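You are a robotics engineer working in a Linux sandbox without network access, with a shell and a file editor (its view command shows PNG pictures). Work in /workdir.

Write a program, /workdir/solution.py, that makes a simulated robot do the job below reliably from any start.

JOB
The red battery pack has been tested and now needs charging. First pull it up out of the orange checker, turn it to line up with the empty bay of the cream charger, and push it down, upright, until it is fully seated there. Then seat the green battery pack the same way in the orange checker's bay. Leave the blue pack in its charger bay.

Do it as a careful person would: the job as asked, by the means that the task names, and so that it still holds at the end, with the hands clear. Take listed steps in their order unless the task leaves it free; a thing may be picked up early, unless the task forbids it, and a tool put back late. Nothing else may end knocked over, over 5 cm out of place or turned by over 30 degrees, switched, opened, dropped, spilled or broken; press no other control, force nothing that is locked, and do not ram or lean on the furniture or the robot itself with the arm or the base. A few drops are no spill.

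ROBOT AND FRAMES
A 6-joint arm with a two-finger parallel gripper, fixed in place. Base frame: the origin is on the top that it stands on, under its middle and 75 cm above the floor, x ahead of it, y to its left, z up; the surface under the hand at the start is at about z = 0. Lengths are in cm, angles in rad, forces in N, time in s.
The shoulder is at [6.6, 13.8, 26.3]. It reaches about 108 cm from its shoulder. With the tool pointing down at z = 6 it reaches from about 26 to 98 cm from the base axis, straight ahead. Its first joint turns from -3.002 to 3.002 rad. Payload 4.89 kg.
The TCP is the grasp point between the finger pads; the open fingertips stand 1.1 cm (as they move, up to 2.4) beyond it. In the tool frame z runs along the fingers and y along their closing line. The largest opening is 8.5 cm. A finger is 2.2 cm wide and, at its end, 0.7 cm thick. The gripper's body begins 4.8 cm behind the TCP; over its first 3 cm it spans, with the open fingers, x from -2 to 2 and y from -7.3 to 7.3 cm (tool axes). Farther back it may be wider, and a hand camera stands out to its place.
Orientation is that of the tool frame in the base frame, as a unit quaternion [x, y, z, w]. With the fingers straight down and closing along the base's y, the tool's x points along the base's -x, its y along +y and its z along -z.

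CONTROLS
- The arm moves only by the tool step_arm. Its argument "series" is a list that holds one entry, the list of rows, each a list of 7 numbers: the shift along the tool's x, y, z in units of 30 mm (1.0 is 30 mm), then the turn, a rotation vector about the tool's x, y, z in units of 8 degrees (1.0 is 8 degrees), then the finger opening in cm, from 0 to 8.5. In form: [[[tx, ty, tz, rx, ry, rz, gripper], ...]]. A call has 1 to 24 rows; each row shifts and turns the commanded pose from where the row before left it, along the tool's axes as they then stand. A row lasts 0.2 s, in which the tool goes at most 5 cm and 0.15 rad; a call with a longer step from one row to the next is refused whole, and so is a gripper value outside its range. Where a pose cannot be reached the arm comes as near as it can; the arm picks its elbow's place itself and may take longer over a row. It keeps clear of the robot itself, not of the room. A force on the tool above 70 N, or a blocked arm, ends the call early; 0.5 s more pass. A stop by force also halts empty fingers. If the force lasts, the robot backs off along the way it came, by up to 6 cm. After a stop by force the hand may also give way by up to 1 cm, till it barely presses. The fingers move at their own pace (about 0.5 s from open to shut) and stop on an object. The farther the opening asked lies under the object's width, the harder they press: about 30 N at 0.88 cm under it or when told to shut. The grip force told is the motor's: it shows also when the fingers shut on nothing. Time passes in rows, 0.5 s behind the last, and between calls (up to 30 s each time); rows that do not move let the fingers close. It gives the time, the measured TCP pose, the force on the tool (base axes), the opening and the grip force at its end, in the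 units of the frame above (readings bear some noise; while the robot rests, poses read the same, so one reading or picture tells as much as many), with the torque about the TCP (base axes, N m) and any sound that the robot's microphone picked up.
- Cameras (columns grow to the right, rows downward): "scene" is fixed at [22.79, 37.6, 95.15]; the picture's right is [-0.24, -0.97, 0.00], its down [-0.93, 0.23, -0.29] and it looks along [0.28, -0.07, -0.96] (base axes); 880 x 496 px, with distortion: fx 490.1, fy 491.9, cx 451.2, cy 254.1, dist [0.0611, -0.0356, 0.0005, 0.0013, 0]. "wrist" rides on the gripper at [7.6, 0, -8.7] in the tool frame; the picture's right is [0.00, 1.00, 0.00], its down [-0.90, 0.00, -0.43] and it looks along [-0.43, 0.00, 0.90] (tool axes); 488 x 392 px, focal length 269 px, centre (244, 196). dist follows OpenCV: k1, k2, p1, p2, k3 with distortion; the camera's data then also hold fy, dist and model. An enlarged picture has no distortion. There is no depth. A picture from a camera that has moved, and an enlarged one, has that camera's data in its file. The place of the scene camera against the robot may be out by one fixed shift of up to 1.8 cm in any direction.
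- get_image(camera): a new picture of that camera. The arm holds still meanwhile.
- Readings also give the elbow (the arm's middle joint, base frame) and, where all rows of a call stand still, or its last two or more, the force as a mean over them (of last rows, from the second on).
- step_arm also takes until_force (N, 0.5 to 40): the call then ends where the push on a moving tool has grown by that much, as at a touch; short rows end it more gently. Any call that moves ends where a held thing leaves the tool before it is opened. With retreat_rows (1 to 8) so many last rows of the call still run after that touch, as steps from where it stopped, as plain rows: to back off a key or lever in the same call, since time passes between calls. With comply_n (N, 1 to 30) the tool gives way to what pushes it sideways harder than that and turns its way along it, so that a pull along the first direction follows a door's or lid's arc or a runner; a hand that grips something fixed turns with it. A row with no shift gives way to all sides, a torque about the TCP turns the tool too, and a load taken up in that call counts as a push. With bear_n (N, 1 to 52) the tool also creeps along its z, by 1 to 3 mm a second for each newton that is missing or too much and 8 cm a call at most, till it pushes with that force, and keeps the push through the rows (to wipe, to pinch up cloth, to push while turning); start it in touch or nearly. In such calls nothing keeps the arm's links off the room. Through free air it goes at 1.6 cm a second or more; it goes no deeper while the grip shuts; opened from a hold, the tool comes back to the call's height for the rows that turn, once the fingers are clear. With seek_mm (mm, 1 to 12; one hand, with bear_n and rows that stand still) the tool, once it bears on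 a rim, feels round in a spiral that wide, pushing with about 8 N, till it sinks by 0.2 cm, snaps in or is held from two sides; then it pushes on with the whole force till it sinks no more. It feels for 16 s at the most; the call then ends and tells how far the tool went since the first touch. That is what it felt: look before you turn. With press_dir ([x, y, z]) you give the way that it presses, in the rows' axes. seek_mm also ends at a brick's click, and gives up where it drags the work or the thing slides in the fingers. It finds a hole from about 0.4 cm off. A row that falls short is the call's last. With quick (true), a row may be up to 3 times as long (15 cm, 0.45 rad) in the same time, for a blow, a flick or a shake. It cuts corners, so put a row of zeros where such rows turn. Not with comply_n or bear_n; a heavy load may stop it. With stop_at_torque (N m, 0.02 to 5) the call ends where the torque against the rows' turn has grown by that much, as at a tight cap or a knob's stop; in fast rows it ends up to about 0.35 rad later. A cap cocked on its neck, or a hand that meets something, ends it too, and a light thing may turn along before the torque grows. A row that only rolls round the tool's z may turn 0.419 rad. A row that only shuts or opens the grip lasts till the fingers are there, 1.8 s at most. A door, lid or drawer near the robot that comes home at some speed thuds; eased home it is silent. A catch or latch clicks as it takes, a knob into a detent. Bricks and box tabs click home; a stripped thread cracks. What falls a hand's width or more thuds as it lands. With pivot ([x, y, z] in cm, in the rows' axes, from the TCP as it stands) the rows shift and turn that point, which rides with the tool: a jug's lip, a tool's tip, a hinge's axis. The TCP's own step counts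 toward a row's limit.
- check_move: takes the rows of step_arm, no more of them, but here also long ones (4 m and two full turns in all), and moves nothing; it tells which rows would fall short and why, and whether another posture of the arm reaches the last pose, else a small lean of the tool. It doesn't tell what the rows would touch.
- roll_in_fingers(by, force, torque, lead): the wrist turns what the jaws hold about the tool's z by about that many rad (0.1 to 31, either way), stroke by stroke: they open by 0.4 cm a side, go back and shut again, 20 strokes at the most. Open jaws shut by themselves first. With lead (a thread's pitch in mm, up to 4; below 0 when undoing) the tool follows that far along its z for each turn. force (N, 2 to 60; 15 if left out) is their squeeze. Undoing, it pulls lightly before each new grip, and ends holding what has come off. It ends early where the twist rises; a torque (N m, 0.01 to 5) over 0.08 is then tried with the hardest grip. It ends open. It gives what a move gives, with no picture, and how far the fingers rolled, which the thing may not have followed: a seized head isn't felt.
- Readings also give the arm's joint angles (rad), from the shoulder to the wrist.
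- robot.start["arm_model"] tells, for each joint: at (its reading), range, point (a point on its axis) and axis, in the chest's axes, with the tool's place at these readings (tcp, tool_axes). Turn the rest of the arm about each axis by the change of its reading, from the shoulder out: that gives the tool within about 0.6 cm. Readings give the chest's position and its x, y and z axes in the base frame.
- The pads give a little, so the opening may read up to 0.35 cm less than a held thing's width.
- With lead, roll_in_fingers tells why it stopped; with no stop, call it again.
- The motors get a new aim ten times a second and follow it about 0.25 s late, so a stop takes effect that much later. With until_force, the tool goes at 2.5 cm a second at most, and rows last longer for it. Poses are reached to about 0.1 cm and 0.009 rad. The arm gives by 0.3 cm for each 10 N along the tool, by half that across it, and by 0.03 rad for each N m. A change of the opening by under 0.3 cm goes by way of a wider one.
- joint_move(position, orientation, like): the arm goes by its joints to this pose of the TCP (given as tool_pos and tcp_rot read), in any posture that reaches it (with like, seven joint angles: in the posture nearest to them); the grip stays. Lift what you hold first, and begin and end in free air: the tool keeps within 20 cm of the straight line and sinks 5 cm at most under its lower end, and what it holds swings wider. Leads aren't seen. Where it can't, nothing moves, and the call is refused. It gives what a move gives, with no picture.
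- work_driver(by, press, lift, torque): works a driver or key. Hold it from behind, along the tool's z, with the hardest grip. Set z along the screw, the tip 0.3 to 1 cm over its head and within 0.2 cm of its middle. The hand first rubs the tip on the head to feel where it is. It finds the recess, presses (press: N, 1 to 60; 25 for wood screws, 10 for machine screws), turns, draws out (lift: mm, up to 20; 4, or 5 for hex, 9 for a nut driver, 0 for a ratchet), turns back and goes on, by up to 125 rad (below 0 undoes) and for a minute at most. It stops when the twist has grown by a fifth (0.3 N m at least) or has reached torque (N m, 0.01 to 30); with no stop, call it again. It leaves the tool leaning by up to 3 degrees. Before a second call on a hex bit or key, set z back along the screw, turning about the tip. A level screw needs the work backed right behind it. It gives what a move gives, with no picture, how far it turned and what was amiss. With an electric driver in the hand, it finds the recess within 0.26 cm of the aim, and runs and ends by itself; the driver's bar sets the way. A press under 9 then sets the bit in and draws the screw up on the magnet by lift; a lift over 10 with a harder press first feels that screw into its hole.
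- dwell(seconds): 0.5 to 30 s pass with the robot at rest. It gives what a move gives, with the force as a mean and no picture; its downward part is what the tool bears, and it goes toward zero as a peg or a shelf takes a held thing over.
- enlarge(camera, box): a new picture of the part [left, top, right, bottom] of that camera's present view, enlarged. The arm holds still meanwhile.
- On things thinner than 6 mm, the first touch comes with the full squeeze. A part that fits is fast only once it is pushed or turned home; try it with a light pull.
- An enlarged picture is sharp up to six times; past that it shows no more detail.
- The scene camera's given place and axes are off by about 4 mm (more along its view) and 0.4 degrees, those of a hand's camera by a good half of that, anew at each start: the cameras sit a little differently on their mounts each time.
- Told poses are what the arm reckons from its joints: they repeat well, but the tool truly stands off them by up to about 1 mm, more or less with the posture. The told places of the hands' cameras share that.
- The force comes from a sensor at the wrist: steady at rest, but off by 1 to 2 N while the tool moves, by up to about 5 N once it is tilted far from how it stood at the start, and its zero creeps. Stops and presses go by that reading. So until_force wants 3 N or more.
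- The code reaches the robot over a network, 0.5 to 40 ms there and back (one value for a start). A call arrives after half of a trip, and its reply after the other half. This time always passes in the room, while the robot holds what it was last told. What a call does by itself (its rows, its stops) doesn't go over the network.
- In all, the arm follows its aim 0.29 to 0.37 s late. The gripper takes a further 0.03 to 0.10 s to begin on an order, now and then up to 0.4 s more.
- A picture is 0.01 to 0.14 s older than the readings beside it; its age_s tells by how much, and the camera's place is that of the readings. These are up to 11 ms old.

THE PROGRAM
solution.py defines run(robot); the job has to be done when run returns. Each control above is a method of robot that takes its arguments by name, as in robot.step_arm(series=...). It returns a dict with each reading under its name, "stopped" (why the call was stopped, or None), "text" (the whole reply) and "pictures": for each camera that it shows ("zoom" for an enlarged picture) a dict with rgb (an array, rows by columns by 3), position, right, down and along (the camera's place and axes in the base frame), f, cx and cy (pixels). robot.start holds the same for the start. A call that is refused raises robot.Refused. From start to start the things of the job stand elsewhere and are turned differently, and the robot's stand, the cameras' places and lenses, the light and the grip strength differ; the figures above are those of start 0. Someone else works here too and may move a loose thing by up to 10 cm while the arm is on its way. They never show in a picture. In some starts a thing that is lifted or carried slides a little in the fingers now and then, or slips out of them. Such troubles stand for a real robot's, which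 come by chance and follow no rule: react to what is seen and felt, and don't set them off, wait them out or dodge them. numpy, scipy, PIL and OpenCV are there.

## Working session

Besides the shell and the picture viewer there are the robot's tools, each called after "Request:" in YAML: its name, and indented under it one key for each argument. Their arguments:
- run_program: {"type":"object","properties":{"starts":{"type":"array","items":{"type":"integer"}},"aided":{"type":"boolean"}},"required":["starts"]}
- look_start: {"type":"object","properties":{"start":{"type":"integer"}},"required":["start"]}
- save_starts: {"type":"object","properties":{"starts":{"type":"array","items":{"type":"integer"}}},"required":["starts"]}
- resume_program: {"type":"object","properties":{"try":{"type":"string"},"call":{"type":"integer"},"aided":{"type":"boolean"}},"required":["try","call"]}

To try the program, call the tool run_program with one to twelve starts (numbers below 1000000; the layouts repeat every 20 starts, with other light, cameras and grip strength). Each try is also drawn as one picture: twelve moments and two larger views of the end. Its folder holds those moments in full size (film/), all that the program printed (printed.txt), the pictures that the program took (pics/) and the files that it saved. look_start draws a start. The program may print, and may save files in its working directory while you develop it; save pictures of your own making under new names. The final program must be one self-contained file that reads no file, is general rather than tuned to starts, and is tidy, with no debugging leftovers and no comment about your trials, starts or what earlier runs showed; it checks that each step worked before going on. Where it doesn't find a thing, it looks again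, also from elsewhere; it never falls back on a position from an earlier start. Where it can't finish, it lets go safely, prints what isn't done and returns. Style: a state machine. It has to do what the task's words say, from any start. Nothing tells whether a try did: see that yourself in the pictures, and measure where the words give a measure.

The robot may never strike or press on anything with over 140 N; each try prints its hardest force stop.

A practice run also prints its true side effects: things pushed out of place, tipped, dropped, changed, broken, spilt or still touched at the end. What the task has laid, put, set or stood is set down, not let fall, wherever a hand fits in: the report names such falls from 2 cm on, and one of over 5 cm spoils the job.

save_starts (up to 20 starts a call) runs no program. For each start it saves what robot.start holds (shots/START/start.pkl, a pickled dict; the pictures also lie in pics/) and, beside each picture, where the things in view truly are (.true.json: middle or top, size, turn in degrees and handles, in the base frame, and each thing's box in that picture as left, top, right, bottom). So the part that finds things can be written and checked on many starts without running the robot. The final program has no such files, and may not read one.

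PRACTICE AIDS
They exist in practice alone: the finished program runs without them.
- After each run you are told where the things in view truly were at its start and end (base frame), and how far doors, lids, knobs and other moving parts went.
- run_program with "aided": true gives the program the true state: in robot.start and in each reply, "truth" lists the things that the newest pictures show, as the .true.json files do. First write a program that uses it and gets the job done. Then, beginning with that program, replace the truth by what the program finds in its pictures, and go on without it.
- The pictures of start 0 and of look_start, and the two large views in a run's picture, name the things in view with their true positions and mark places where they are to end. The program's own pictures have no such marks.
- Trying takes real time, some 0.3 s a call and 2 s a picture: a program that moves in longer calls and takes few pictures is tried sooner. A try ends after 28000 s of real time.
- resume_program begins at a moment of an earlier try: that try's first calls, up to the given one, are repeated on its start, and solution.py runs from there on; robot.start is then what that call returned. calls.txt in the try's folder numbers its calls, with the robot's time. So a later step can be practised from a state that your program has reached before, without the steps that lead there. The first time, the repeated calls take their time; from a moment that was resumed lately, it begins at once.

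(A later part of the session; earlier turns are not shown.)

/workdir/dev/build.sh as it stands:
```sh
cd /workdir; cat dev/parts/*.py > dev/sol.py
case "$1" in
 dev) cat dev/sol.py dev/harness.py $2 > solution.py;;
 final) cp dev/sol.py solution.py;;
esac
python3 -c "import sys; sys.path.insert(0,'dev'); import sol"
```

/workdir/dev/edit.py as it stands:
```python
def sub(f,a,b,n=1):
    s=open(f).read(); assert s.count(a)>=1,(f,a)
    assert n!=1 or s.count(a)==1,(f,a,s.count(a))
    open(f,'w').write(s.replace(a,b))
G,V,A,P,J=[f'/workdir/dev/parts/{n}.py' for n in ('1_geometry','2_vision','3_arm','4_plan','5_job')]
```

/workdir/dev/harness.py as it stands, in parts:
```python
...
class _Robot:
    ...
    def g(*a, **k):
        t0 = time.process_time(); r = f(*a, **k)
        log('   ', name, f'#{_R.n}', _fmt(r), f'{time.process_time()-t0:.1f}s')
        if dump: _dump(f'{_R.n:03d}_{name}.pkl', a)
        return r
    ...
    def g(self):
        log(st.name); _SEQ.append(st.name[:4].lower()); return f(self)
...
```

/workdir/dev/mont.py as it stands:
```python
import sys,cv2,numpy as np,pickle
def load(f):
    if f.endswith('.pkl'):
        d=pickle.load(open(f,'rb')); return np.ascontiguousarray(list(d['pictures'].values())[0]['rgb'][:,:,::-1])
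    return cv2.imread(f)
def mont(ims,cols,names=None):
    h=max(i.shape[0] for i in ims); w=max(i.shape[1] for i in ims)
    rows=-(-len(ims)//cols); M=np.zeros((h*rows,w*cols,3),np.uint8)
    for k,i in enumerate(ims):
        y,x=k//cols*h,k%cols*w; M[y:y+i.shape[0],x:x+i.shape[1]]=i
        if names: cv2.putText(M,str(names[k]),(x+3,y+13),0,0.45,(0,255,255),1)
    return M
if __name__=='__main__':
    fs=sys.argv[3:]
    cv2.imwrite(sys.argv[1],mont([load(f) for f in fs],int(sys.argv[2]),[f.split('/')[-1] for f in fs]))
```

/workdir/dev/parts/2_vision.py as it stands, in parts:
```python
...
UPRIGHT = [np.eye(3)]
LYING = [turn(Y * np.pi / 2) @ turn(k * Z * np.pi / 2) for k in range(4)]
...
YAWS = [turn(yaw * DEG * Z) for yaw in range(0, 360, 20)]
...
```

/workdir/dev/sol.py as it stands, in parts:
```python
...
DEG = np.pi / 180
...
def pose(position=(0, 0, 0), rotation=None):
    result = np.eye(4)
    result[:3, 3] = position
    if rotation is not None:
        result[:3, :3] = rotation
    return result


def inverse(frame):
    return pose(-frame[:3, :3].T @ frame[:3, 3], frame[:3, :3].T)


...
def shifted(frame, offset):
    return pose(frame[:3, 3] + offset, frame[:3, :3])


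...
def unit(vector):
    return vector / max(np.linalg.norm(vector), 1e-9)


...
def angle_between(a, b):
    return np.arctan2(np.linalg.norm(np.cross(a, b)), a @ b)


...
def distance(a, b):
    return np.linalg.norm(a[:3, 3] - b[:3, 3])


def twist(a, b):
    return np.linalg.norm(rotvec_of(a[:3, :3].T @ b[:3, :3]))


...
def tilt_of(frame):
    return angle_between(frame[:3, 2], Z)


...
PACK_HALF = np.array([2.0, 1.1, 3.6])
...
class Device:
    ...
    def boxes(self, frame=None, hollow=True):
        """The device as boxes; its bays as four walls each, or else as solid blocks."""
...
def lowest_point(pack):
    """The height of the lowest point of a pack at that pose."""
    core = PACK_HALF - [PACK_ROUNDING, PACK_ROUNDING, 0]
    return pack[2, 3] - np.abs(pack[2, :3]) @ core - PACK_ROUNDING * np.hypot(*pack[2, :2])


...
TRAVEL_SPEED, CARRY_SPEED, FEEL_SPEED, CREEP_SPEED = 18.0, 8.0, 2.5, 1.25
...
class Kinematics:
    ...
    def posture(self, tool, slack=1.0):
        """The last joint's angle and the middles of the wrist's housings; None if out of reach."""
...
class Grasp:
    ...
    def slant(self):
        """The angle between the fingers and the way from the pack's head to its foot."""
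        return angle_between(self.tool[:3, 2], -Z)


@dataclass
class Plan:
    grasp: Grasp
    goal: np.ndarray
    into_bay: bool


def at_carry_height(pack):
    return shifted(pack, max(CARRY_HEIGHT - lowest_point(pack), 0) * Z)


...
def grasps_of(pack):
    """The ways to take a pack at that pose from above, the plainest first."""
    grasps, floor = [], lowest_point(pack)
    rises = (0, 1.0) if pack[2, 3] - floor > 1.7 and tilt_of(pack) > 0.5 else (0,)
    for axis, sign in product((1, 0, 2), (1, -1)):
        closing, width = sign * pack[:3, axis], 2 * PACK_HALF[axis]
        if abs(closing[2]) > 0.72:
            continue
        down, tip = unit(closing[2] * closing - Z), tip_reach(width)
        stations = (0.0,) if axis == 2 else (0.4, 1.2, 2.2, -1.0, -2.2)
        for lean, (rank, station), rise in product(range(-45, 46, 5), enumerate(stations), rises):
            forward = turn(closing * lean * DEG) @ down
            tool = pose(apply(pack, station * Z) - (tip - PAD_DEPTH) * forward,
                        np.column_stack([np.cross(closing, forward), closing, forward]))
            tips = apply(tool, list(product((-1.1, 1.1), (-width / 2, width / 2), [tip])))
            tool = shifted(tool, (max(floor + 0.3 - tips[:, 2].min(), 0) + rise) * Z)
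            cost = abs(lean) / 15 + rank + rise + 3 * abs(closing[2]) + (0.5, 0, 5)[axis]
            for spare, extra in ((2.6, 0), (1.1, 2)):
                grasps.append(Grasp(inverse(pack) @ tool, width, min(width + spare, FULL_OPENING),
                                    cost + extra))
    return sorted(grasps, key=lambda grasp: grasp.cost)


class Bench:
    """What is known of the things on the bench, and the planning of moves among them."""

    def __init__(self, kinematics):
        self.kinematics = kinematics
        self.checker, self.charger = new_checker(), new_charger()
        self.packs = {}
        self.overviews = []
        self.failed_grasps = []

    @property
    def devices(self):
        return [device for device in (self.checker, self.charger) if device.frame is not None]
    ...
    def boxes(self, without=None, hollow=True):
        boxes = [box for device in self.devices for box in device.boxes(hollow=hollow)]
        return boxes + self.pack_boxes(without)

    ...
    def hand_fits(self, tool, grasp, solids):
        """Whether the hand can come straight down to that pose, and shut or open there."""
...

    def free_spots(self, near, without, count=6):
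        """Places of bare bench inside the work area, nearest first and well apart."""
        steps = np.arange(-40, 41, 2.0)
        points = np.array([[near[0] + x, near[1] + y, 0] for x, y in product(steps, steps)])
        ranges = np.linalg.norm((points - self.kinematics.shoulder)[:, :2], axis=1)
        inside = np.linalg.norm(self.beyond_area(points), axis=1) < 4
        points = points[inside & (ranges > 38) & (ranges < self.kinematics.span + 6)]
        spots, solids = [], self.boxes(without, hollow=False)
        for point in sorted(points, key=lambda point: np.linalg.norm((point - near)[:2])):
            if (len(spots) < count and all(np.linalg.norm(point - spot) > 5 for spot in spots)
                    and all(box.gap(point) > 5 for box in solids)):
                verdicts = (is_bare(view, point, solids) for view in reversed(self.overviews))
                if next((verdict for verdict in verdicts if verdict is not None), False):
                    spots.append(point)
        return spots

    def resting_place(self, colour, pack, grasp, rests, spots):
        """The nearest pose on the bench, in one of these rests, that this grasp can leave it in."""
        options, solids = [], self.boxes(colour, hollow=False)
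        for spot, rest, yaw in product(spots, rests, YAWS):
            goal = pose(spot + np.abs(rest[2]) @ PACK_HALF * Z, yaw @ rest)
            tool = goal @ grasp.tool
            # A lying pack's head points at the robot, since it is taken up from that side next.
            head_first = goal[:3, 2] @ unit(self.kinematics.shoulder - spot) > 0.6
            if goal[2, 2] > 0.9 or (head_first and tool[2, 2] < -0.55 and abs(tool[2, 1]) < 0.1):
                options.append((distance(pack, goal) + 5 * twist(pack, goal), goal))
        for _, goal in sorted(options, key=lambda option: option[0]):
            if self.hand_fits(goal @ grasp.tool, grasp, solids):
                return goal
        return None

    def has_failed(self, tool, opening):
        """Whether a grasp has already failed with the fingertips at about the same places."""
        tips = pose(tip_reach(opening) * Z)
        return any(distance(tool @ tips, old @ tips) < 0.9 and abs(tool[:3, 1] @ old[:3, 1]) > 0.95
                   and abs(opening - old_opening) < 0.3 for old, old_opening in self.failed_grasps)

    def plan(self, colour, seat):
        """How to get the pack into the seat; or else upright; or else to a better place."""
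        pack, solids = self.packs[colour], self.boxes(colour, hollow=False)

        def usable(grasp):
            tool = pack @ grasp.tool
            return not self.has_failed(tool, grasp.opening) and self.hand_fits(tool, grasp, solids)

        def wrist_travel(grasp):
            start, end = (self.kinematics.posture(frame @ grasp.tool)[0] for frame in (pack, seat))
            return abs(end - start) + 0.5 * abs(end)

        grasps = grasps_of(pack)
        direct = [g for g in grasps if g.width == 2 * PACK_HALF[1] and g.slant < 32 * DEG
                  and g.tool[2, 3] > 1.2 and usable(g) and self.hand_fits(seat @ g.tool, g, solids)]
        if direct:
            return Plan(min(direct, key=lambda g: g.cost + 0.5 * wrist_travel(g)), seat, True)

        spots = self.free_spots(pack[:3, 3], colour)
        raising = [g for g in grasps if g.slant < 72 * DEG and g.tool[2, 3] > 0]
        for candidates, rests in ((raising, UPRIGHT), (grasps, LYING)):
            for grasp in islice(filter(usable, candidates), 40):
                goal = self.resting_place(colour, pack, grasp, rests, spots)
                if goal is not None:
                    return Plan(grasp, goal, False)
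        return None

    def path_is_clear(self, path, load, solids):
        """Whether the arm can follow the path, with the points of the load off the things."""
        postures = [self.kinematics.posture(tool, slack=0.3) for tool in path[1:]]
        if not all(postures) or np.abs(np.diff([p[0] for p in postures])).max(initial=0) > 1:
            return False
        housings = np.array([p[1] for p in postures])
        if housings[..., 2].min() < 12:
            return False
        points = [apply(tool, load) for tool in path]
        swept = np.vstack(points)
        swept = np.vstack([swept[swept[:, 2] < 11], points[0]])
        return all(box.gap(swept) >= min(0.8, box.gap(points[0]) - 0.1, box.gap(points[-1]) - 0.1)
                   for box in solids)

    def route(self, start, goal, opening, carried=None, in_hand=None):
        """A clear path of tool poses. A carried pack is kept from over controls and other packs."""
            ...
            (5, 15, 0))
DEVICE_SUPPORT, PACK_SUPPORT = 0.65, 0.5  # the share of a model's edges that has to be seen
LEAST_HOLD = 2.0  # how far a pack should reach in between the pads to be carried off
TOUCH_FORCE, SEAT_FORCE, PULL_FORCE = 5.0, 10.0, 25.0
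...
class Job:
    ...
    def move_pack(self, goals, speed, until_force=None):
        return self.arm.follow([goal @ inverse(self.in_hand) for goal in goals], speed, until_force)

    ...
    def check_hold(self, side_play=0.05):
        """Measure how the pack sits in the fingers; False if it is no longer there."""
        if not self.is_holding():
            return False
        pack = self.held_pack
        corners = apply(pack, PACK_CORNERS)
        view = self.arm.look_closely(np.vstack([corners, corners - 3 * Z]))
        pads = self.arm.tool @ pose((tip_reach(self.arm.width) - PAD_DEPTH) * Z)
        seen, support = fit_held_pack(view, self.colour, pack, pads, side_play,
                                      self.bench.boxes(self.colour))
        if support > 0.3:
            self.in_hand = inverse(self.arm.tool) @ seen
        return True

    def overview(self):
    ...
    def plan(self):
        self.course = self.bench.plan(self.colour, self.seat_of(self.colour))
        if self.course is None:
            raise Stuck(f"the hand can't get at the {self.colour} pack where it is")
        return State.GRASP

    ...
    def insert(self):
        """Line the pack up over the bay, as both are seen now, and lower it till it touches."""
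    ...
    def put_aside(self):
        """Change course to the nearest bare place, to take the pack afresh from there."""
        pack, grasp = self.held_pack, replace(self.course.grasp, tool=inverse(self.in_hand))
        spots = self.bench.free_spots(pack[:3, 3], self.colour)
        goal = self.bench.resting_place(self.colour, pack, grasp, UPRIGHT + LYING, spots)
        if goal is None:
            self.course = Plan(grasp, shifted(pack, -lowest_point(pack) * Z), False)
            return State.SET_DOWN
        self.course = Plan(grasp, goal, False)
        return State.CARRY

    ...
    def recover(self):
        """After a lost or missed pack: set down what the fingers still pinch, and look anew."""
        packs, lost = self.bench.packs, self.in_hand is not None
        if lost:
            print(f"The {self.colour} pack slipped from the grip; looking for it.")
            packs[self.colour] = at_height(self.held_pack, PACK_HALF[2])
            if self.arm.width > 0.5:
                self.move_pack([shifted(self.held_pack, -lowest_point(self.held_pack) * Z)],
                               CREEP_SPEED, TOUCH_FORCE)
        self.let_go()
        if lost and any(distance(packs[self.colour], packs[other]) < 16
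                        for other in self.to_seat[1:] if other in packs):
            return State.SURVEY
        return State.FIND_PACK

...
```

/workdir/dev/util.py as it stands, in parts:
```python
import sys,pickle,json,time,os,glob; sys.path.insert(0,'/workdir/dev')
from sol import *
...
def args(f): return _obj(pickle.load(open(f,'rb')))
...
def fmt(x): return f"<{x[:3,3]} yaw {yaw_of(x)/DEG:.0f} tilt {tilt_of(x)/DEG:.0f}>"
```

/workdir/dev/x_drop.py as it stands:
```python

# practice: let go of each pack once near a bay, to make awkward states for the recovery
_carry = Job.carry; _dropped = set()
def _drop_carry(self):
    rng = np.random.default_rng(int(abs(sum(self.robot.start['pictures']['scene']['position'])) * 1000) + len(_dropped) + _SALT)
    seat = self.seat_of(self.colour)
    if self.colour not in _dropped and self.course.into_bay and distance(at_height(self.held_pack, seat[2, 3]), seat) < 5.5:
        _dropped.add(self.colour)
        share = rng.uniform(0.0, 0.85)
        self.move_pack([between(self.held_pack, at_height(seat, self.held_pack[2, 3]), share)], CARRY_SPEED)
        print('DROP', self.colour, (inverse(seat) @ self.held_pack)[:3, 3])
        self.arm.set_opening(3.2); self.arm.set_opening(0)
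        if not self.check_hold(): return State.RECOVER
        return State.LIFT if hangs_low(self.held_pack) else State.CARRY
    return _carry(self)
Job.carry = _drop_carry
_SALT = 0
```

```bash
cd /workdir && cat > dev/e4.py <<'E'
import sys; sys.path.insert(0,'/workdir/dev')
from edit import *
s=open(P).read()
i=s.index('    def resting_place'); j=s.index('    def has_failed')
s=s[:i]+'''    def can_carry(self, colour, pack, goal, grasp):
        start, end = (at_carry_height(frame) @ grasp.tool for frame in (pack, goal))
        return self.route(start, end, grasp.width, colour, inverse(grasp.tool)) is not None

    def wrist_travel(self, pack, goal, grasp):
        """How far the last joint has to turn in a carry, and how near to its limit it ends."""
        postures = [self.kinematics.posture(frame @ grasp.tool, slack=0) for frame in (pack, goal)]
        if not all(postures):
            return np.inf
        (start, _), (end, _) = postures
        return abs(end - start) + 0.5 * abs(end)

    def resting_place(self, colour, pack, grasp, goals):
        """The nearest of some poses on the bench that this grasp can leave the pack in."""
        def cost(goal):
            turning = 4 * twist(pack, goal) + 2 * self.wrist_travel(pack, goal, grasp)
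            return distance(pack, goal) + turning

        def fits(goal):
            tool = goal @ grasp.tool
            from_above = tool[2, 2] < -0.55 and abs(tool[2, 1]) < 0.1
            return (from_above or goal[2, 2] > 0.9) and self.hand_fits(tool, grasp, solids)

        solids = self.boxes(colour, hollow=False)
        options = islice(filter(fits, sorted(goals, key=cost)), 3)
        return next((goal for goal in options if self.can_carry(colour, pack, goal, grasp)), None)

'''+s[j:]
i=s.index('    def plan(self'); j=s.index('    def path_is_clear')
s=s[:i]+'''    def plan(self, colour, seat):
        """How to get the pack into the seat; or else upright; or else to a better place."""
        pack, solids = self.packs[colour], self.boxes(colour, hollow=False)

        def usable(grasp):
            tool = pack @ grasp.tool
            return not self.has_failed(tool, grasp.opening) and self.hand_fits(tool, grasp, solids)

        def can_be_raised(goal):
            return any(self.hand_fits(goal @ grasp.tool, grasp, solids)
                       for grasp in raising_grasps() if goal[2, :3] @ grasp.tool[:3, 2] < -0.7)

        grasps = grasps_of(pack)
        direct = [grasp for grasp in grasps if grasp.can_seat and usable(grasp)
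                  and self.hand_fits(seat @ grasp.tool, grasp, solids)]
        direct.sort(key=lambda grasp: grasp.cost + 0.5 * self.wrist_travel(pack, seat, grasp))
        for grasp in direct[:20]:
            if self.can_carry(colour, pack, seat, grasp):
                return Plan(grasp, seat, True)

        spots = self.free_spots(pack[:3, 3], colour)
        raising = [grasp for grasp in grasps if grasp.can_raise]
        # A pack is laid with its head toward the robot, since it is taken up from that side next.
        lying = [goal for goal in rest_poses(spots, LYING)
                 if goal[:3, 2] @ unit(self.kinematics.shoulder - goal[:3, 3]) > 0.6]
        for candidates, goals in ((raising, rest_poses(spots, UPRIGHT)),
                                  (grasps, list(filter(can_be_raised, lying))), (grasps, lying)):
            for grasp in islice(filter(usable, candidates), 40):
                goal = self.resting_place(colour, pack, grasp, goals)
                if goal is not None:
                    return Plan(grasp, goal, False)
        return None

'''+s[j:]
open(P,'w').write(s)
sub(P,'''        return angle_between(self.tool[:3, 2], -Z)
''','''        return angle_between(self.tool[:3, 2], -Z)

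    @property
    def can_seat(self):
        return self.width == 2 * PACK_HALF[1] and self.slant < 32 * DEG and self.tool[2, 3] > 1.2

    @property
    def can_raise(self):
        return self.slant < 72 * DEG and self.tool[2, 3] > 0
''')
sub(P,'''    return sorted(grasps, key=lambda grasp: grasp.cost)

''','''    return sorted(grasps, key=lambda grasp: grasp.cost)


def rest_poses(spots, rests, yaws=YAWS):
    return [pose(spot + np.abs(rest[2]) @ PACK_HALF * Z, yaw @ rest)
            for spot, rest, yaw in product(spots, rests, yaws)]


@cache
def raising_grasps():
    """The plainest ways to take a pack from each of its sides so as to stand it up."""
    return [grasp for pack in rest_poses([np.zeros(3)], LYING, YAWS[:1])
            for grasp in islice((grasp for grasp in grasps_of(pack) if grasp.can_raise), 10)]

''')
sub(P,'def free_spots(self, near, without, count=6)','def free_spots(self, near, without, count=10)')
sub(J,'self.bench.resting_place(self.colour, pack, grasp, UPRIGHT + LYING, spots)',
      'self.bench.resting_place(self.colour, pack, grasp, goals)')
sub(J,'''        spots = self.bench.free_spots(pack[:3, 3], self.colour)
''','''        goals = rest_poses(self.bench.free_spots(pack[:3, 3], self.colour), UPRIGHT + LYING)
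''')
sub(J,'''"""Measure how the pack sits in the fingers; False if it is no longer there."""''',
      '''"""Measure how the pack sits in the fingers; False if it is gone or can't be made out."""''')
sub(J,'''        if support > 0.3:
            self.in_hand = inverse(self.arm.tool) @ seen
        return True
''','''        has_slipped = distance(seen, pack) > 0.5 or twist(seen, pack) > 0.1
        if support < (SLIP_SUPPORT if has_slipped else HOLD_SUPPORT):
            return False
        self.in_hand = inverse(self.arm.tool) @ seen
        return True
''')
sub(J,'''DEVICE_SUPPORT, PACK_SUPPORT = 0.65, 0.5  # the share of a model's edges that has to be seen
''','''# The share of its edges that has to be seen to believe in the pose of a device, of a resting pack,
# of a held pack that is as it was, and of one that has slipped.
DEVICE_SUPPORT, PACK_SUPPORT, HOLD_SUPPORT, SLIP_SUPPORT = 0.65, 0.5, 0.25, 0.65
''')
sub(J,'''                self.move_pack([shifted(self.held_pack, -lowest_point(self.held_pack) * Z)],
                               CREEP_SPEED, TOUCH_FORCE)
''','''                drop = lowest_point(self.held_pack) + 1.0
                self.move_pack([shifted(self.held_pack, -drop * Z)], CREEP_SPEED, TOUCH_FORCE)
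''')
sub(J,'pack slipped from the grip; looking for it.','pack has slipped; taking it afresh.')
E
python3 dev/e4.py; sh dev/build.sh; awk 'length>100 {print FILENAME":"FNR": "$0}' dev/parts/*.py
cat > dev/t_plan.py <<'E'
import sys; sys.path.insert(0,'/workdir/dev')
from util import *
print([(g.width,round(g.slant/DEG),g.tool[:3,3].round(1).tolist()) for g in raising_grasps()[:20]])
for f in sorted(glob.glob('runs/011_start*/*_plan.pkl')+glob.glob('runs/008_start1/*_plan.pkl')):
    b,col,seat=args(f); pack=b.packs[col]
    if tilt_of(pack)<0.1: continue
    t=time.time(); p=b.plan(col,seat)
    print(f[5:-9],fmt(pack),p and (p.into_bay,float(p.grasp.width),round(p.grasp.slant/DEG),fmt(p.goal)),f'{time.time()-t:.1f}s')
E
python3 dev/t_plan.py
```

```text
[(np.float64(2.2), 70, [-1.1, 0.0, 0.8]), (np.float64(2.2), 70, [-1.1, 0.0, 0.8]), (np.float64(2.2), 65, [-1.1, 0.0, 0.9]), (np.float64(2.2), 65, [-1.1, 0.0, 0.9]), (np.float64(2.2), 60, [-1.0, 0.0, 1.0]), (np.float64(2.2), 60, [-1.0, 0.0, 1.0]), (np.float64(2.2), 70, [-2.1, 0.0, 0.8]), (np.float64(2.2), 70, [-1.1, 0.0, 1.6]), (np.float64(2.2), 70, [-2.1, 0.0, 0.8]), (np.float64(2.2), 70, [-1.1, 0.0, 1.6]), (np.float64(4.0), 70, [-0.0, 1.7, 0.8]), (np.float64(4.0), 70, [-0.0, 1.7, 0.8]), (np.float64(4.0), 65, [-0.0, 1.7, 0.8]), (np.float64(4.0), 65, [-0.0, 1.7, 0.8]), (np.float64(4.0), 60, [-0.0, 1.7, 0.9]), (np.float64(4.0), 60, [-0.0, 1.7, 0.9]), (np.float64(4.0), 70, [-0.0, 1.7, 1.6]), (np.float64(4.0), 55, [-0.0, 1.7, 1.0]), (np.float64(4.0), 55, [-0.0, 1.7, 1.0]), (np.float64(4.0), 70, [-0.0, 1.7, 1.6])]
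008_start1/073 <[ 0.74 48.17  1.1 ] yaw -5 tilt 90> (False, 4.0, 65, '<[ 4.74 48.17  3.6 ] yaw 0 tilt 0>') 0.8s
008_start1/086 <[-6.75 47.03  1.1 ] yaw -4 tilt 90> (False, 4.0, 65, '<[ 3.25 45.03  3.6 ] yaw -20 tilt 0>') 0.9s
008_start1/155 <[-1.38 47.09  2.  ] yaw 122 tilt 90> (False, 2.2, 90, '<[ 4.62 51.09  2.  ] yaw 31 tilt 90>') 0.6s
008_start1/175 <[-0.28 47.73  2.  ] yaw 48 tilt 90> (False, 2.2, 90, '<[ 7.72 49.73  2.  ] yaw 11 tilt 90>') 0.6s
008_start1/198 <[ 3.97 42.1   2.  ] yaw 79 tilt 90> (False, 2.2, 65, '<[ 7.97 38.1   3.6 ] yaw 60 tilt 0>') 0.8s
011_start0/054 <[75.12 42.45  5.76] yaw -135 tilt 36> (True, 2.2, 31, '<[74.42 41.62  5.2 ] yaw -135 tilt 0>') 0.4s
011_start0/107 <[45.99 63.72  1.1 ] yaw 34 tilt 90> (False, 4.0, 90, '<[43.99 41.72  1.1 ] yaw 90 tilt 90>') 1.0s
011_start0/124 <[45.04 50.85  1.1 ] yaw 80 tilt 90> (False, 4.0, 90, '<[43.04 42.85  1.1 ] yaw 110 tilt 90>') 1.1s
011_start0/145 <[43.03 42.75  1.1 ] yaw 110 tilt 90> (False, 4.0, 65, '<[41.03 34.75  3.6 ] yaw 100 tilt 0>') 1.3s
011_start0/162 <[42.1  41.24  1.1 ] yaw 117 tilt 90> (False, 4.0, 65, '<[40.1  33.24  3.6 ] yaw 100 tilt 0>') 1.0s
011_start0/175 <[36.72 38.7   1.1 ] yaw 117 tilt 90> (False, 4.0, 65, '<[38.72 32.7   3.6 ] yaw 100 tilt 0>') 1.1s
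011_start10/080 <[28.35 71.25  2.  ] yaw 146 tilt 90> (False, 2.2, 90, '<[22.35 71.25  2.  ] yaw -80 tilt 90>') 1.3s
011_start10/100 <[22.39 71.26  2.  ] yaw 48 tilt 90> (False, 2.2, 65, '<[28.39 71.26  3.6 ] yaw -20 tilt 0>') 1.6s
011_start10/118 <[31.53 74.2   1.1 ] yaw -30 tilt 90> (False, 4.0, 105, '<[23.53 72.2   1.1 ] yaw -170 tilt 90>') 1.5s
011_start10/138 <[23.66 72.16  1.1 ] yaw -150 tilt 90> (False, 4.0, 90, '<[17.66 76.16  1.1 ] yaw -150 tilt 90>') 1.6s
011_start10/153 <[24.01 72.62  1.1 ] yaw -146 tilt 90> (False, 4.0, 90, '<[16.01 78.62  1.1 ] yaw -150 tilt 90>') 1.3s
011_start10/170 <[18.93 78.09  1.1 ] yaw -121 tilt 90> (False, 4.0, 90, '<[24.93 72.09  1.1 ] yaw -170 tilt 90>') 1.5s
011_start10/189 <[24.96 72.14  1.1 ] yaw -150 tilt 90> (False, 4.0, 90, '<[16.96 72.14  1.1 ] yaw -150 tilt 90>') 1.3s
011_start10/208 <[16.97 72.15  1.1 ] yaw -150 tilt 90> (False, 4.0, 65, '<[24.97 72.15  3.6 ] yaw -120 tilt 0>') 1.4s
011_start10/225 <[25.75 70.38  2.11] yaw -157 tilt 77> (False, 4.0, 77, '<[17.75 72.38  1.1 ] yaw -150 tilt 90>') 2.1s
011_start10/244 <[17.85 72.4   1.1 ] yaw -150 tilt 90> (False, 4.0, 65, '<[25.85 72.4   3.6 ] yaw -120 tilt 0>') 1.8s
011_start10/318 <[ 9.19 74.2   5.4 ] yaw -1 tilt 60> (True, 2.2, 30, '<[ 8.08 74.18  5.2 ] yaw 0 tilt 0>') 0.4s
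011_start2/052 <[28.24 88.14  5.56] yaw -91 tilt 43> (False, 2.2, 48, '<[16.24 86.14  3.6 ] yaw -80 tilt 0>') 1.4s
011_start2/066 <[28.23 88.14  5.59] yaw -89 tilt 44> (False, 2.2, 49, '<[16.23 86.14  3.6 ] yaw -80 tilt 0>') 1.6s
011_start3/099 <[64.25 -4.01  5.44] yaw -88 tilt 66> (True, 2.2, 31, '<[64.25 -2.98  5.2 ] yaw -90 tilt 0>') 0.4s
011_start6/050 <[ 66.95 -28.25   2.  ] yaw -102 tilt 90> (False, 2.2, 90, '<[ 66.95 -22.25   2.  ] yaw 180 tilt 90>') 0.7s
011_start6/070 <[ 66.98 -22.25   2.  ] yaw 112 tilt 90> (False, 2.2, 65, '<[ 54.98 -10.25   3.6 ] yaw -160 tilt 0>') 0.9s
011_start6/141 <[69.36 -9.13  5.42] yaw -92 tilt 61> (True, 2.2, 31, '<[69.23 -8.02  5.2 ] yaw -90 tilt 0>') 0.5s
011_start6/158 <[75.26 -9.53  1.1 ] yaw 16 tilt 90> (False, 4.0, 70, '<[ 67.26 -23.53   3.6 ] yaw -20 tilt 0>') 0.9s
011_start6/172 <[ 80.45 -15.81   1.1 ] yaw 16 tilt 90> (False, 4.0, 90, '<[ 70.45 -17.81   1.1 ] yaw -70 tilt 90>') 1.8s
011_start6/187 <[ 80.9  -15.25   1.1 ] yaw 22 tilt 90> (False, 4.0, 55, '<[ 70.9  -17.25   3.6 ] yaw 0 tilt 0>') 1.5s
011_start8/120 <[66.56 40.03  5.89] yaw -168 tilt 37> (True, 2.2, 27, '<[65.72 40.07  5.2 ] yaw -168 tilt 0>') 0.3s
011_start8/177 <[51.9  38.98  5.36] yaw -45 tilt 61> (False, 2.2, 61, '<[57.9  32.98  3.6 ] yaw -40 tilt 0>') 0.6s
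```

```bash
cd /workdir && sh dev/build.sh dev dev/x_drop.py
```

```text
(no output)
```

Request:
run_program:
  starts: [2,8,9,12,14,16]
  aided: true

```text
start 2: the program ran to its end; ended at 410 s after 219 calls; force stops 0; side effects: none; picture: runs/012_start2/film.png
truly, at the start (base frame, cm): battery pack middle [8.0, 79.2, 5.2], turned 0.0 degrees; second charger bay top [28.2, 87.0, 1.6], turned -90.0 degrees; battery pack middle [10.3, 45.4, 3.6], turned 133.0 degrees; checker bay top [8.0, 79.2, 1.6], turned 0.0 degrees; bench scale tare button middle [17.4, 58.0, 1.9], slid to -0.0 (shut 0.0, open 0.2); checker button middle [8.0, 73.2, 1.8], slid to -0.0 (shut 0.0, open 0.2); bench scale middle [26.0, 63.5, 0.9], turned -90.0 degrees; iron cord middle [26.7, 44.0, 0.7]; pack checker middle [8.0, 76.6, 1.9], turned 0.0 degrees; flux brush middle [34.2, 52.5, 0.4], turned -8.0 degrees; soldering station switch middle [45.0, 46.5, 9.4], slid to 0.0 (shut 0.0, open 1.0)
truly, at the end (base frame, cm): battery pack middle [28.2, 87.3, 5.2], turned -90.0 degrees; second charger bay top [28.2, 87.0, 1.6], turned -90.0 degrees; battery pack middle [7.9, 79.5, 5.2], turned 1.0 degrees; checker bay top [7.9, 79.3, 1.6], turned 1.0 degrees; checker button middle [8.0, 73.3, 1.8], slid to -0.0 (shut 0.0, open 0.2); pack checker middle [7.9, 76.7, 1.9], turned 1.0 degrees; charger switch middle [24.2, 86.3, 2.2], slid to 0.0 (shut 0.0, open 1.0); battery pack middle [28.2, 93.1, 5.2], turned -89.0 degrees; bench scale middle [26.0, 63.5, 0.9], turned -90.0 degrees; pack charger middle [26.1, 90.0, 1.9], turned -90.0 degrees; pack charger plug middle [31.0, 105.8, 12.0], turned 0.0 degrees; pack charger cord middle [29.7, 102.2,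 2.6]; nylon bush middle [51.3, 78.7, 23.4], turned -79.0 degrees; board brush middle [43.0, 69.0, 1.7], turned -90.0 degrees; rubber foot middle [51.3, 68.3, 23.4], turned -105.0 degrees
truly, parts that move: bench scale tare button slides from 0 (shut) to 2 (open) mm: -0 at the start, -0 to -0 on the way, -0 at the end; checker button slides from 0 (shut) to 2 (open) mm: -0 at the start, -0 to -0 on the way, -0 at the end; soldering station switch slides from 0 (shut) to 10 (open) mm: 0 at the start, 0 to 0 on the way, 0 at the end; charger switch slides from 0 (shut) to 10 (open) mm: 0 at the start, 0 to 0 on the way, 0 at the end; heat dial turns from 0 (shut) to 180 (open) degrees: 0 at the start, 0 to 0 on the way, 0 at the end; brass wool slides from 0 (shut) to 10 (open) mm: -0 at the start, -0 to -0 on the way, -0 at the end; second second parts cabinet drawer slides from 0 (shut) to 125 (open) mm: 0 at the start, 0 to 0 on the way, 0 at the end
DROP red [2.14 0.03 3.11]
The red pack has slipped; taking it afresh.
DROP green [1.55 0.   3.09]
The green pack has slipped; taking it afresh.
Done: the red pack is seated in the charger and the green pack in the checker.
surv find plan gras lift carr carr reco find plan gras reco find plan gras reco find plan gras reco find plan gras lift carr set_ find plan gras lift carr carr inse pres chec find plan gras lift carr reco find plan gras lift carr carr carr set_ find plan gras lift carr carr inse pres chec fina

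start 8: the program ran to its end; ended at 222 s after 133 calls; force stops 0; side effects: none; picture: runs/012_start8/film.png
truly, at the start (base frame, cm): battery pack middle [51.1, 39.7, 5.2], turned -45.0 degrees; second charger bay top [70.9, 31.0, 1.6], turned -135.0 degrees; battery pack middle [35.9, 39.7, 3.6], turned 69.0 degrees; checker bay top [51.1, 39.7, 1.6], turned -45.0 degrees; checker button middle [46.8, 35.5, 1.8], slid to -0.0 (shut 0.0, open 0.2); pack checker middle [49.2, 37.9, 1.9], turned -45.0 degrees
truly, at the end (base frame, cm): battery pack middle [71.1, 31.0, 5.2], turned -134.0 degrees; second charger bay top [71.0, 30.9, 1.6], turned -134.0 degrees; battery pack middle [51.3, 39.7, 5.2], turned -45.0 degrees; checker bay top [51.2, 39.8, 1.6], turned -45.0 degrees; checker button middle [46.9, 35.5, 1.8], slid to -0.0 (shut 0.0, open 0.2); pack checker middle [49.3, 37.9, 1.9], turned -45.0 degrees; charger switch middle [67.7, 33.2, 2.2], slid to 0.0 (shut 0.0, open 1.0); battery pack middle [75.2, 35.2, 5.2], turned -138.0 degrees; bench scale middle [52.7, 15.9, 0.9], turned -135.0 degrees; pack charger middle [71.6, 34.5, 1.9], turned -134.0 degrees; pack charger plug middle [86.1, 42.3, 12.0], turned -45.0 degrees; pack charger cord middle [82.7, 40.7, 2.6]; nylon bush middle [81.3, 8.8, 23.4], turned -124.0 degrees; board brush middle [68.6, 7.8, 1.7], turned -135.0 degrees; rubber foot middle [74.0, 1.5, 23.4], turned -150.0 degrees
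truly, parts that move: checker button slides from 0 (shut) to 2 (open) mm: -0 at the start, -0 to -0 on the way, -0 at the end; charger switch slides from 0 (shut) to 10 (open) mm: 0 at the start, 0 to 0 on the way, 0 at the end; bench scale tare button slides from 0 (shut) to 2 (open) mm: -0 at the start, -0 to -0 on the way, -0 at the end
DROP red [ 1.05 -0.07  3.18]
The red pack has slipped; taking it afresh.
DROP green [-0.76  0.03  3.21]
The green pack has slipped; taking it afresh.
Done: the red pack is seated in the charger and the green pack in the checker.
surv find plan gras lift carr carr reco find plan gras lift carr carr inse pres chec find plan gras lift carr reco find plan gras lift carr carr inse pres chec fina

start 9: the program ran to its end; ended at 373 s after 195 calls; force stops 0; side effects: none; picture: runs/012_start9/film.png
truly, at the start (base frame, cm): battery pack middle [8.0, 84.2, 5.2], turned 0.0 degrees; second charger bay top [28.2, 92.0, 1.6], turned -90.0 degrees; battery pack middle [10.6, 55.8, 3.6], turned 67.0 degrees; checker bay top [8.0, 84.2, 1.6], turned 0.0 degrees; bench scale tare button middle [17.4, 63.0, 1.9], slid to -0.0 (shut 0.0, open 0.2); checker button middle [8.0, 78.2, 1.8], slid to -0.0 (shut 0.0, open 0.2); pack checker middle [8.0, 81.6, 1.9], turned 0.0 degrees
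truly, at the end (base frame, cm): battery pack middle [28.3, 92.2, 5.2], turned -90.0 degrees; second charger bay top [28.2, 92.0, 1.6], turned -90.0 degrees; battery pack middle [9.5, 64.5, 3.6], turned -61.0 degrees; bench scale tare button middle [17.4, 63.0, 1.9], slid to -0.0 (shut 0.0, open 0.2); bench scale middle [26.0, 68.5, 0.9], turned -90.0 degrees; iron cord middle [26.7, 49.0, 0.7]; charger switch middle [24.2, 91.3, 2.2], slid to 0.0 (shut 0.0, open 1.0); flux brush middle [34.2, 57.5, 0.4], turned -8.0 degrees; pack charger middle [26.1, 95.0, 1.9], turned -90.0 degrees; rinsing beaker middle [43.0, 65.0, 3.8], turned -90.0 degrees; board brush middle [43.0, 74.0, 1.7], turned -90.0 degrees; battery pack middle [28.2, 98.0, 5.2], turned -90.0 degrees; heat dial middle [41.1, 48.8, 2.7], turned to 0.0 degrees (shut 0.0, open 180.0); wire offcut middle [21.4, 32.4, 0.1], turned -33.0 degrees; soldering station switch middle [45.0, 51.5, 9.4], slid to 0.0 (shut 0.0, open 1.0); soldering iron middle [37.1, 38.0, 4.2], turned -90.0 degrees
truly, parts that move: bench scale tare button slides from 0 (shut) to 2 (open) mm: -0 at the start, -0 to -0 on the way, -0 at the end; checker button slides from 0 (shut) to 2 (open) mm: -0 at the start, -0 to -0 on the way, -0 at the end; charger switch slides from 0 (shut) to 10 (open) mm: 0 at the start, 0 to 0 on the way, 0 at the end; soldering station switch slides from 0 (shut) to 10 (open) mm: 0 at the start, 0 to 0 on the way, 0 at the end; heat dial turns from 0 (shut) to 180 (open) degrees: 0 at the start, 0 to 0 on the way, 0 at the end; second third parts cabinet drawer slides from 0 (shut) to 125 (open) mm: 0 at the start, 0 to 0 on the way, 0 at the end; second second parts cabinet drawer slides from 0 (shut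) to 125 (open) mm: 0 at the start, 0 to 0 on the way, 0 at the end; third second parts cabinet drawer slides from 0 (shut) to 125 (open) mm: 0 at the start, 0 to 0 on the way, 0 at the end
DROP red [3.6  0.08 3.26]
The red pack has slipped; taking it afresh.
The red pack has slipped; taking it afresh.
DROP green [3.32 0.05 3.27]
The green pack has slipped; taking it afresh.
Not done (the green pack was not found): the green pack is not seated in the checker.
surv find plan gras lift lift carr carr reco find plan gras lift carr set_ find plan gras reco find plan gras lift reco find plan gras lift carr set_ find plan gras lift carr lift carr inse pres chec find plan gras lift carr reco find plan gras lift lift carr set_ find

start 12: the program ran to its end; ended at 377 s after 206 calls; force stops 0; side effects: none; picture: runs/012_start12/film.png
truly, at the start (base frame, cm): battery pack middle [8.0, 84.2, 5.2], turned 0.0 degrees; second charger bay top [28.2, 92.0, 1.6], turned -90.0 degrees; battery pack middle [4.2, 59.6, 3.6], turned -73.0 degrees; checker bay top [8.0, 84.2, 1.6], turned 0.0 degrees; bench scale tare button middle [17.4, 63.0, 1.9], slid to -0.0 (shut 0.0, open 0.2); iron cord middle [26.7, 49.0, 0.7]; bench scale middle [26.0, 68.5, 0.9], turned -90.0 degrees; soldering iron middle [37.1, 38.0, 4.2], turned -90.0 degrees; checker button middle [8.0, 78.2, 1.8], slid to -0.0 (shut 0.0, open 0.2); soldering station switch middle [45.0, 51.5, 9.4], slid to 0.0 (shut 0.0, open 1.0); flux brush middle [34.2, 57.5, 0.4], turned -8.0 degrees; heat dial middle [41.1, 48.8, 2.7], turned to 0.0 degrees (shut 0.0, open 180.0); pack checker middle [8.0, 81.6, 1.9], turned 0.0 degrees; iron stand middle [36.0, 38.0, 2.9], turned -90.0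 degrees
truly, at the end (base frame, cm): battery pack middle [28.2, 92.2, 5.2], turned -90.0 degrees; second charger bay top [28.2, 92.0, 1.6], turned -90.0 degrees; battery pack middle [8.1, 84.4, 5.2], turned 0.0 degrees; checker bay top [8.1, 84.2, 1.6], turned 0.0 degrees; checker button middle [8.0, 78.2, 1.8], slid to -0.0 (shut 0.0, open 0.2); pack checker middle [8.0, 81.6, 1.9], turned 0.0 degrees; charger switch middle [24.2, 91.3, 2.2], slid to -0.0 (shut 0.0, open 1.0); bench scale tare button middle [17.4, 63.0, 1.9], slid to -0.0 (shut 0.0, open 0.2); battery pack middle [28.2, 97.9, 5.2], turned -90.0 degrees; bench scale middle [26.0, 68.5, 0.9], turned -90.0 degrees; pack charger middle [26.1, 95.0, 1.9], turned -90.0 degrees; pack charger plug middle [31.0, 110.8, 12.0], turned 0.0 degrees; nylon bush middle [51.3, 83.7, 23.4], turned -79.0 degrees; rubber foot middle [51.3, 73.3, 23.4], turned -105.0 degrees
truly, parts that move: bench scale tare button slides from 0 (shut) to 2 (open) mm: -0 at the start, -0 to -0 on the way, -0 at the end; checker button slides from 0 (shut) to 2 (open) mm: -0 at the start, -0 to -0 on the way, -0 at the end; soldering station switch slides from 0 (shut) to 10 (open) mm: 0 at the start, 0 to 0 on the way, 0 at the end; heat dial turns from 0 (shut) to 180 (open) degrees: 0 at the start, 0 to 0 on the way, 0 at the end; charger switch slides from 0 (shut) to 10 (open) mm: 0 at the start, 0 to 0 on the way, -0 at the end; top drawer unit drawer slides from 0 (shut) to 455 (open) mm: 0 at the start, 0 to 0 on the way, 0 at the end; sprung jaw of the board holder slides from 0 (shut) to 14 (open) mm: 3.8 at the start, 3.8 to 3.8 on the way, 3.8 at the end; second second parts cabinet drawer slides from 0 (shut) to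 125 (open) mm: 0 at the start, 0 to 0 on the way, 0 at the end
DROP red [1.34 0.01 3.14]
The red pack has slipped; taking it afresh.
DROP green [-2.71  0.01  3.14]
The green pack has slipped; taking it afresh.
Done: the red pack is seated in the charger and the green pack in the checker.
surv find plan gras lift carr carr reco find plan gras lift carr set_ find plan gras lift carr carr inse pres chec find plan gras lift carr reco find plan gras lift carr carr carr carr set_ find plan gras lift carr set_ find plan gras lift carr carr inse pres chec fina

start 14: the program ran to its end; ended at 274 s after 156 calls; force stops 0; side effects: none; picture: runs/012_start14/film.png
truly, at the start (base frame, cm): battery pack middle [8.0, 59.2, 5.2], turned 0.0 degrees; second charger bay top [28.2, 67.0, 1.6], turned -90.0 degrees; battery pack middle [7.0, 66.2, 3.6], turned 130.0 degrees; checker bay top [8.0, 59.2, 1.6], turned 0.0 degrees
truly, at the end (base frame, cm): battery pack middle [28.2, 67.2, 5.2], turned -90.0 degrees; second charger bay top [28.2, 67.0, 1.6], turned -90.0 degrees; battery pack middle [8.0, 59.2, 5.2], turned 1.0 degrees; checker bay top [8.0, 59.2, 1.6], turned 0.0 degrees; checker button middle [8.0, 53.2, 1.8], slid to -0.0 (shut 0.0, open 0.2); pack checker middle [8.0, 56.6, 1.9], turned 0.0 degrees; charger switch middle [24.2, 66.3, 2.2], slid to 0.0 (shut 0.0, open 1.0); battery pack middle [28.2, 73.0, 5.2], turned -90.0 degrees; bench scale middle [26.0, 43.5, 0.9], turned -90.0 degrees; pack charger middle [26.1, 70.0, 1.9], turned -90.0 degrees; pack charger plug middle [31.0, 85.8, 12.0], turned 0.0 degrees; pack charger cord middle [29.7, 82.2, 2.6]; board brush middle [43.0, 49.0, 1.7], turned -90.0 degrees
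truly, parts that move: checker button slides from 0 (shut) to 2 (open) mm: -0 at the start, -0 to -0 on the way, -0 at the end; charger switch slides from 0 (shut) to 10 (open) mm: 0 at the start, 0 to 0 on the way, 0 at the end; bench scale tare button slides from 0 (shut) to 2 (open) mm: -0 at the start, -0 to -0 on the way, -0 at the end; top drawer unit drawer slides from 0 (shut) to 455 (open) mm: 0 at the start, 0 to 0 on the way, 0 at the end; second third parts cabinet drawer slides from 0 (shut) to 125 (open) mm: 0 at the start, 0 to 0 on the way, 0 at the end; third third parts cabinet drawer slides from 0 (shut) to 125 (open) mm: 0 at the start, 0 to 0 on the way, 0 at the end; second second parts cabinet drawer slides from 0 (shut) to 125 (open) mm: 0 at the start, 0 to 0 on the way, 0 at the end; third second parts cabinet drawer slides from 0 (shut) to 125 (open) mm: 0 at the start, 0 to 0 on the way, 0 at the end
DROP red [ 3.61 -0.01  3.18]
The red pack has slipped; taking it afresh.
DROP green [0.04 1.17 3.13]
Done: the red pack is seated in the charger and the green pack in the checker.
surv find plan gras lift carr carr reco find plan gras lift carr set_ find plan gras lift carr set_ find plan gras lift carr carr inse pres chec find plan gras lift carr lift carr inse pres chec fina

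start 16: the program ran to its end; ended at 283 s after 163 calls; force stops 0; side effects: none; picture: runs/012_start16/film.png
truly, at the start (base frame, cm): battery pack middle [79.2, -8.0, 5.2], turned -90.0 degrees; second charger bay top [87.0, -28.2, 1.6], turned -180.0 degrees; battery pack middle [62.1, 5.1, 3.6], turned -93.0 degrees; checker bay top [79.2, -8.0, 1.6], turned -90.0 degrees; bench scale tare button middle [58.0, -17.4, 1.9], slid to -0.0 (shut 0.0, open 0.2); checker button middle [73.2, -8.0, 1.8], slid to -0.0 (shut 0.0, open 0.2); iron cord middle [44.0, -26.7, 0.7]; bench scale middle [63.5, -26.0, 0.9], turned -180.0 degrees; pack checker middle [76.6, -8.0, 1.9], turned -90.0 degrees; flux brush middle [52.5, -34.2, 0.4], turned -98.0 degrees; soldering iron middle [33.0, -37.1, 4.2], turned -180.0 degrees; soldering station switch middle [46.5, -45.0, 9.4], slid to 0.0 (shut 0.0, open 1.0); iron stand middle [33.0, -36.0, 2.9], turned 180.0 degrees
truly, at the end (base frame, cm): battery pack middle [85.7, -26.0, 5.2], turned 169.0 degrees; second charger bay top [85.5, -25.9, 1.6], turned 170.0 degrees; battery pack middle [79.3, -8.2, 5.2], turned -90.0 degrees; checker bay top [79.2, -8.0, 1.6], turned -90.0 degrees; checker button middle [73.2, -8.1, 1.8], slid to -0.0 (shut 0.0, open 0.2); pack checker middle [76.6, -8.1, 1.9], turned -90.0 degrees; charger switch middle [85.5, -21.9, 2.2], slid to 0.0 (shut 0.0, open 1.0); battery pack middle [91.4, -26.8, 5.2], turned 171.0 degrees; bench scale tare button middle [58.0, -17.4, 1.9], slid to -0.0 (shut 0.0, open 0.2); pack charger middle [88.8, -24.4, 1.9], turned 170.0 degrees; bench scale middle [63.5, -26.0, 0.9], turned -180.0 degrees; pack charger plug middle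 [105.8, -31.0, 12.0], turned -90.0 degrees; rubber foot middle [68.4, -51.3, 23.4], turned 165.0 degrees
truly, parts that move: bench scale tare button slides from 0 (shut) to 2 (open) mm: -0 at the start, -0 to -0 on the way, -0 at the end; checker button slides from 0 (shut) to 2 (open) mm: -0 at the start, -0 to -0 on the way, -0 at the end; soldering station switch slides from 0 (shut) to 10 (open) mm: 0 at the start, 0 to 0 on the way, 0 at the end; charger switch slides from 0 (shut) to 10 (open) mm: 0 at the start, 0 to 0 on the way, 0 at the end; top drawer unit drawer slides from 0 (shut) to 455 (open) mm: 0 at the start, 0 to 0 on the way, 0 at the end; second second parts cabinet drawer slides from 0 (shut) to 125 (open) mm: 0 at the start, 0 to 0 on the way, 0 at the end; third second parts cabinet drawer slides from 0 (shut) to 125 (open) mm: 0 at the start, 0 to 0 on the way, 0 at the end
DROP red [0.98 0.06 3.24]
The red pack has slipped; taking it afresh.
The red pack has slipped; taking it afresh.
DROP green [-1.11 -0.02  3.16]
The green pack has slipped; taking it afresh.
Done: the red pack is seated in the charger and the green pack in the checker.
surv find plan gras lift carr carr reco find plan gras lift carr reco find plan gras lift carr inse lift carr inse pres chec find plan gras lift lift carr reco find plan gras lift carr carr inse pres chec fina
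```

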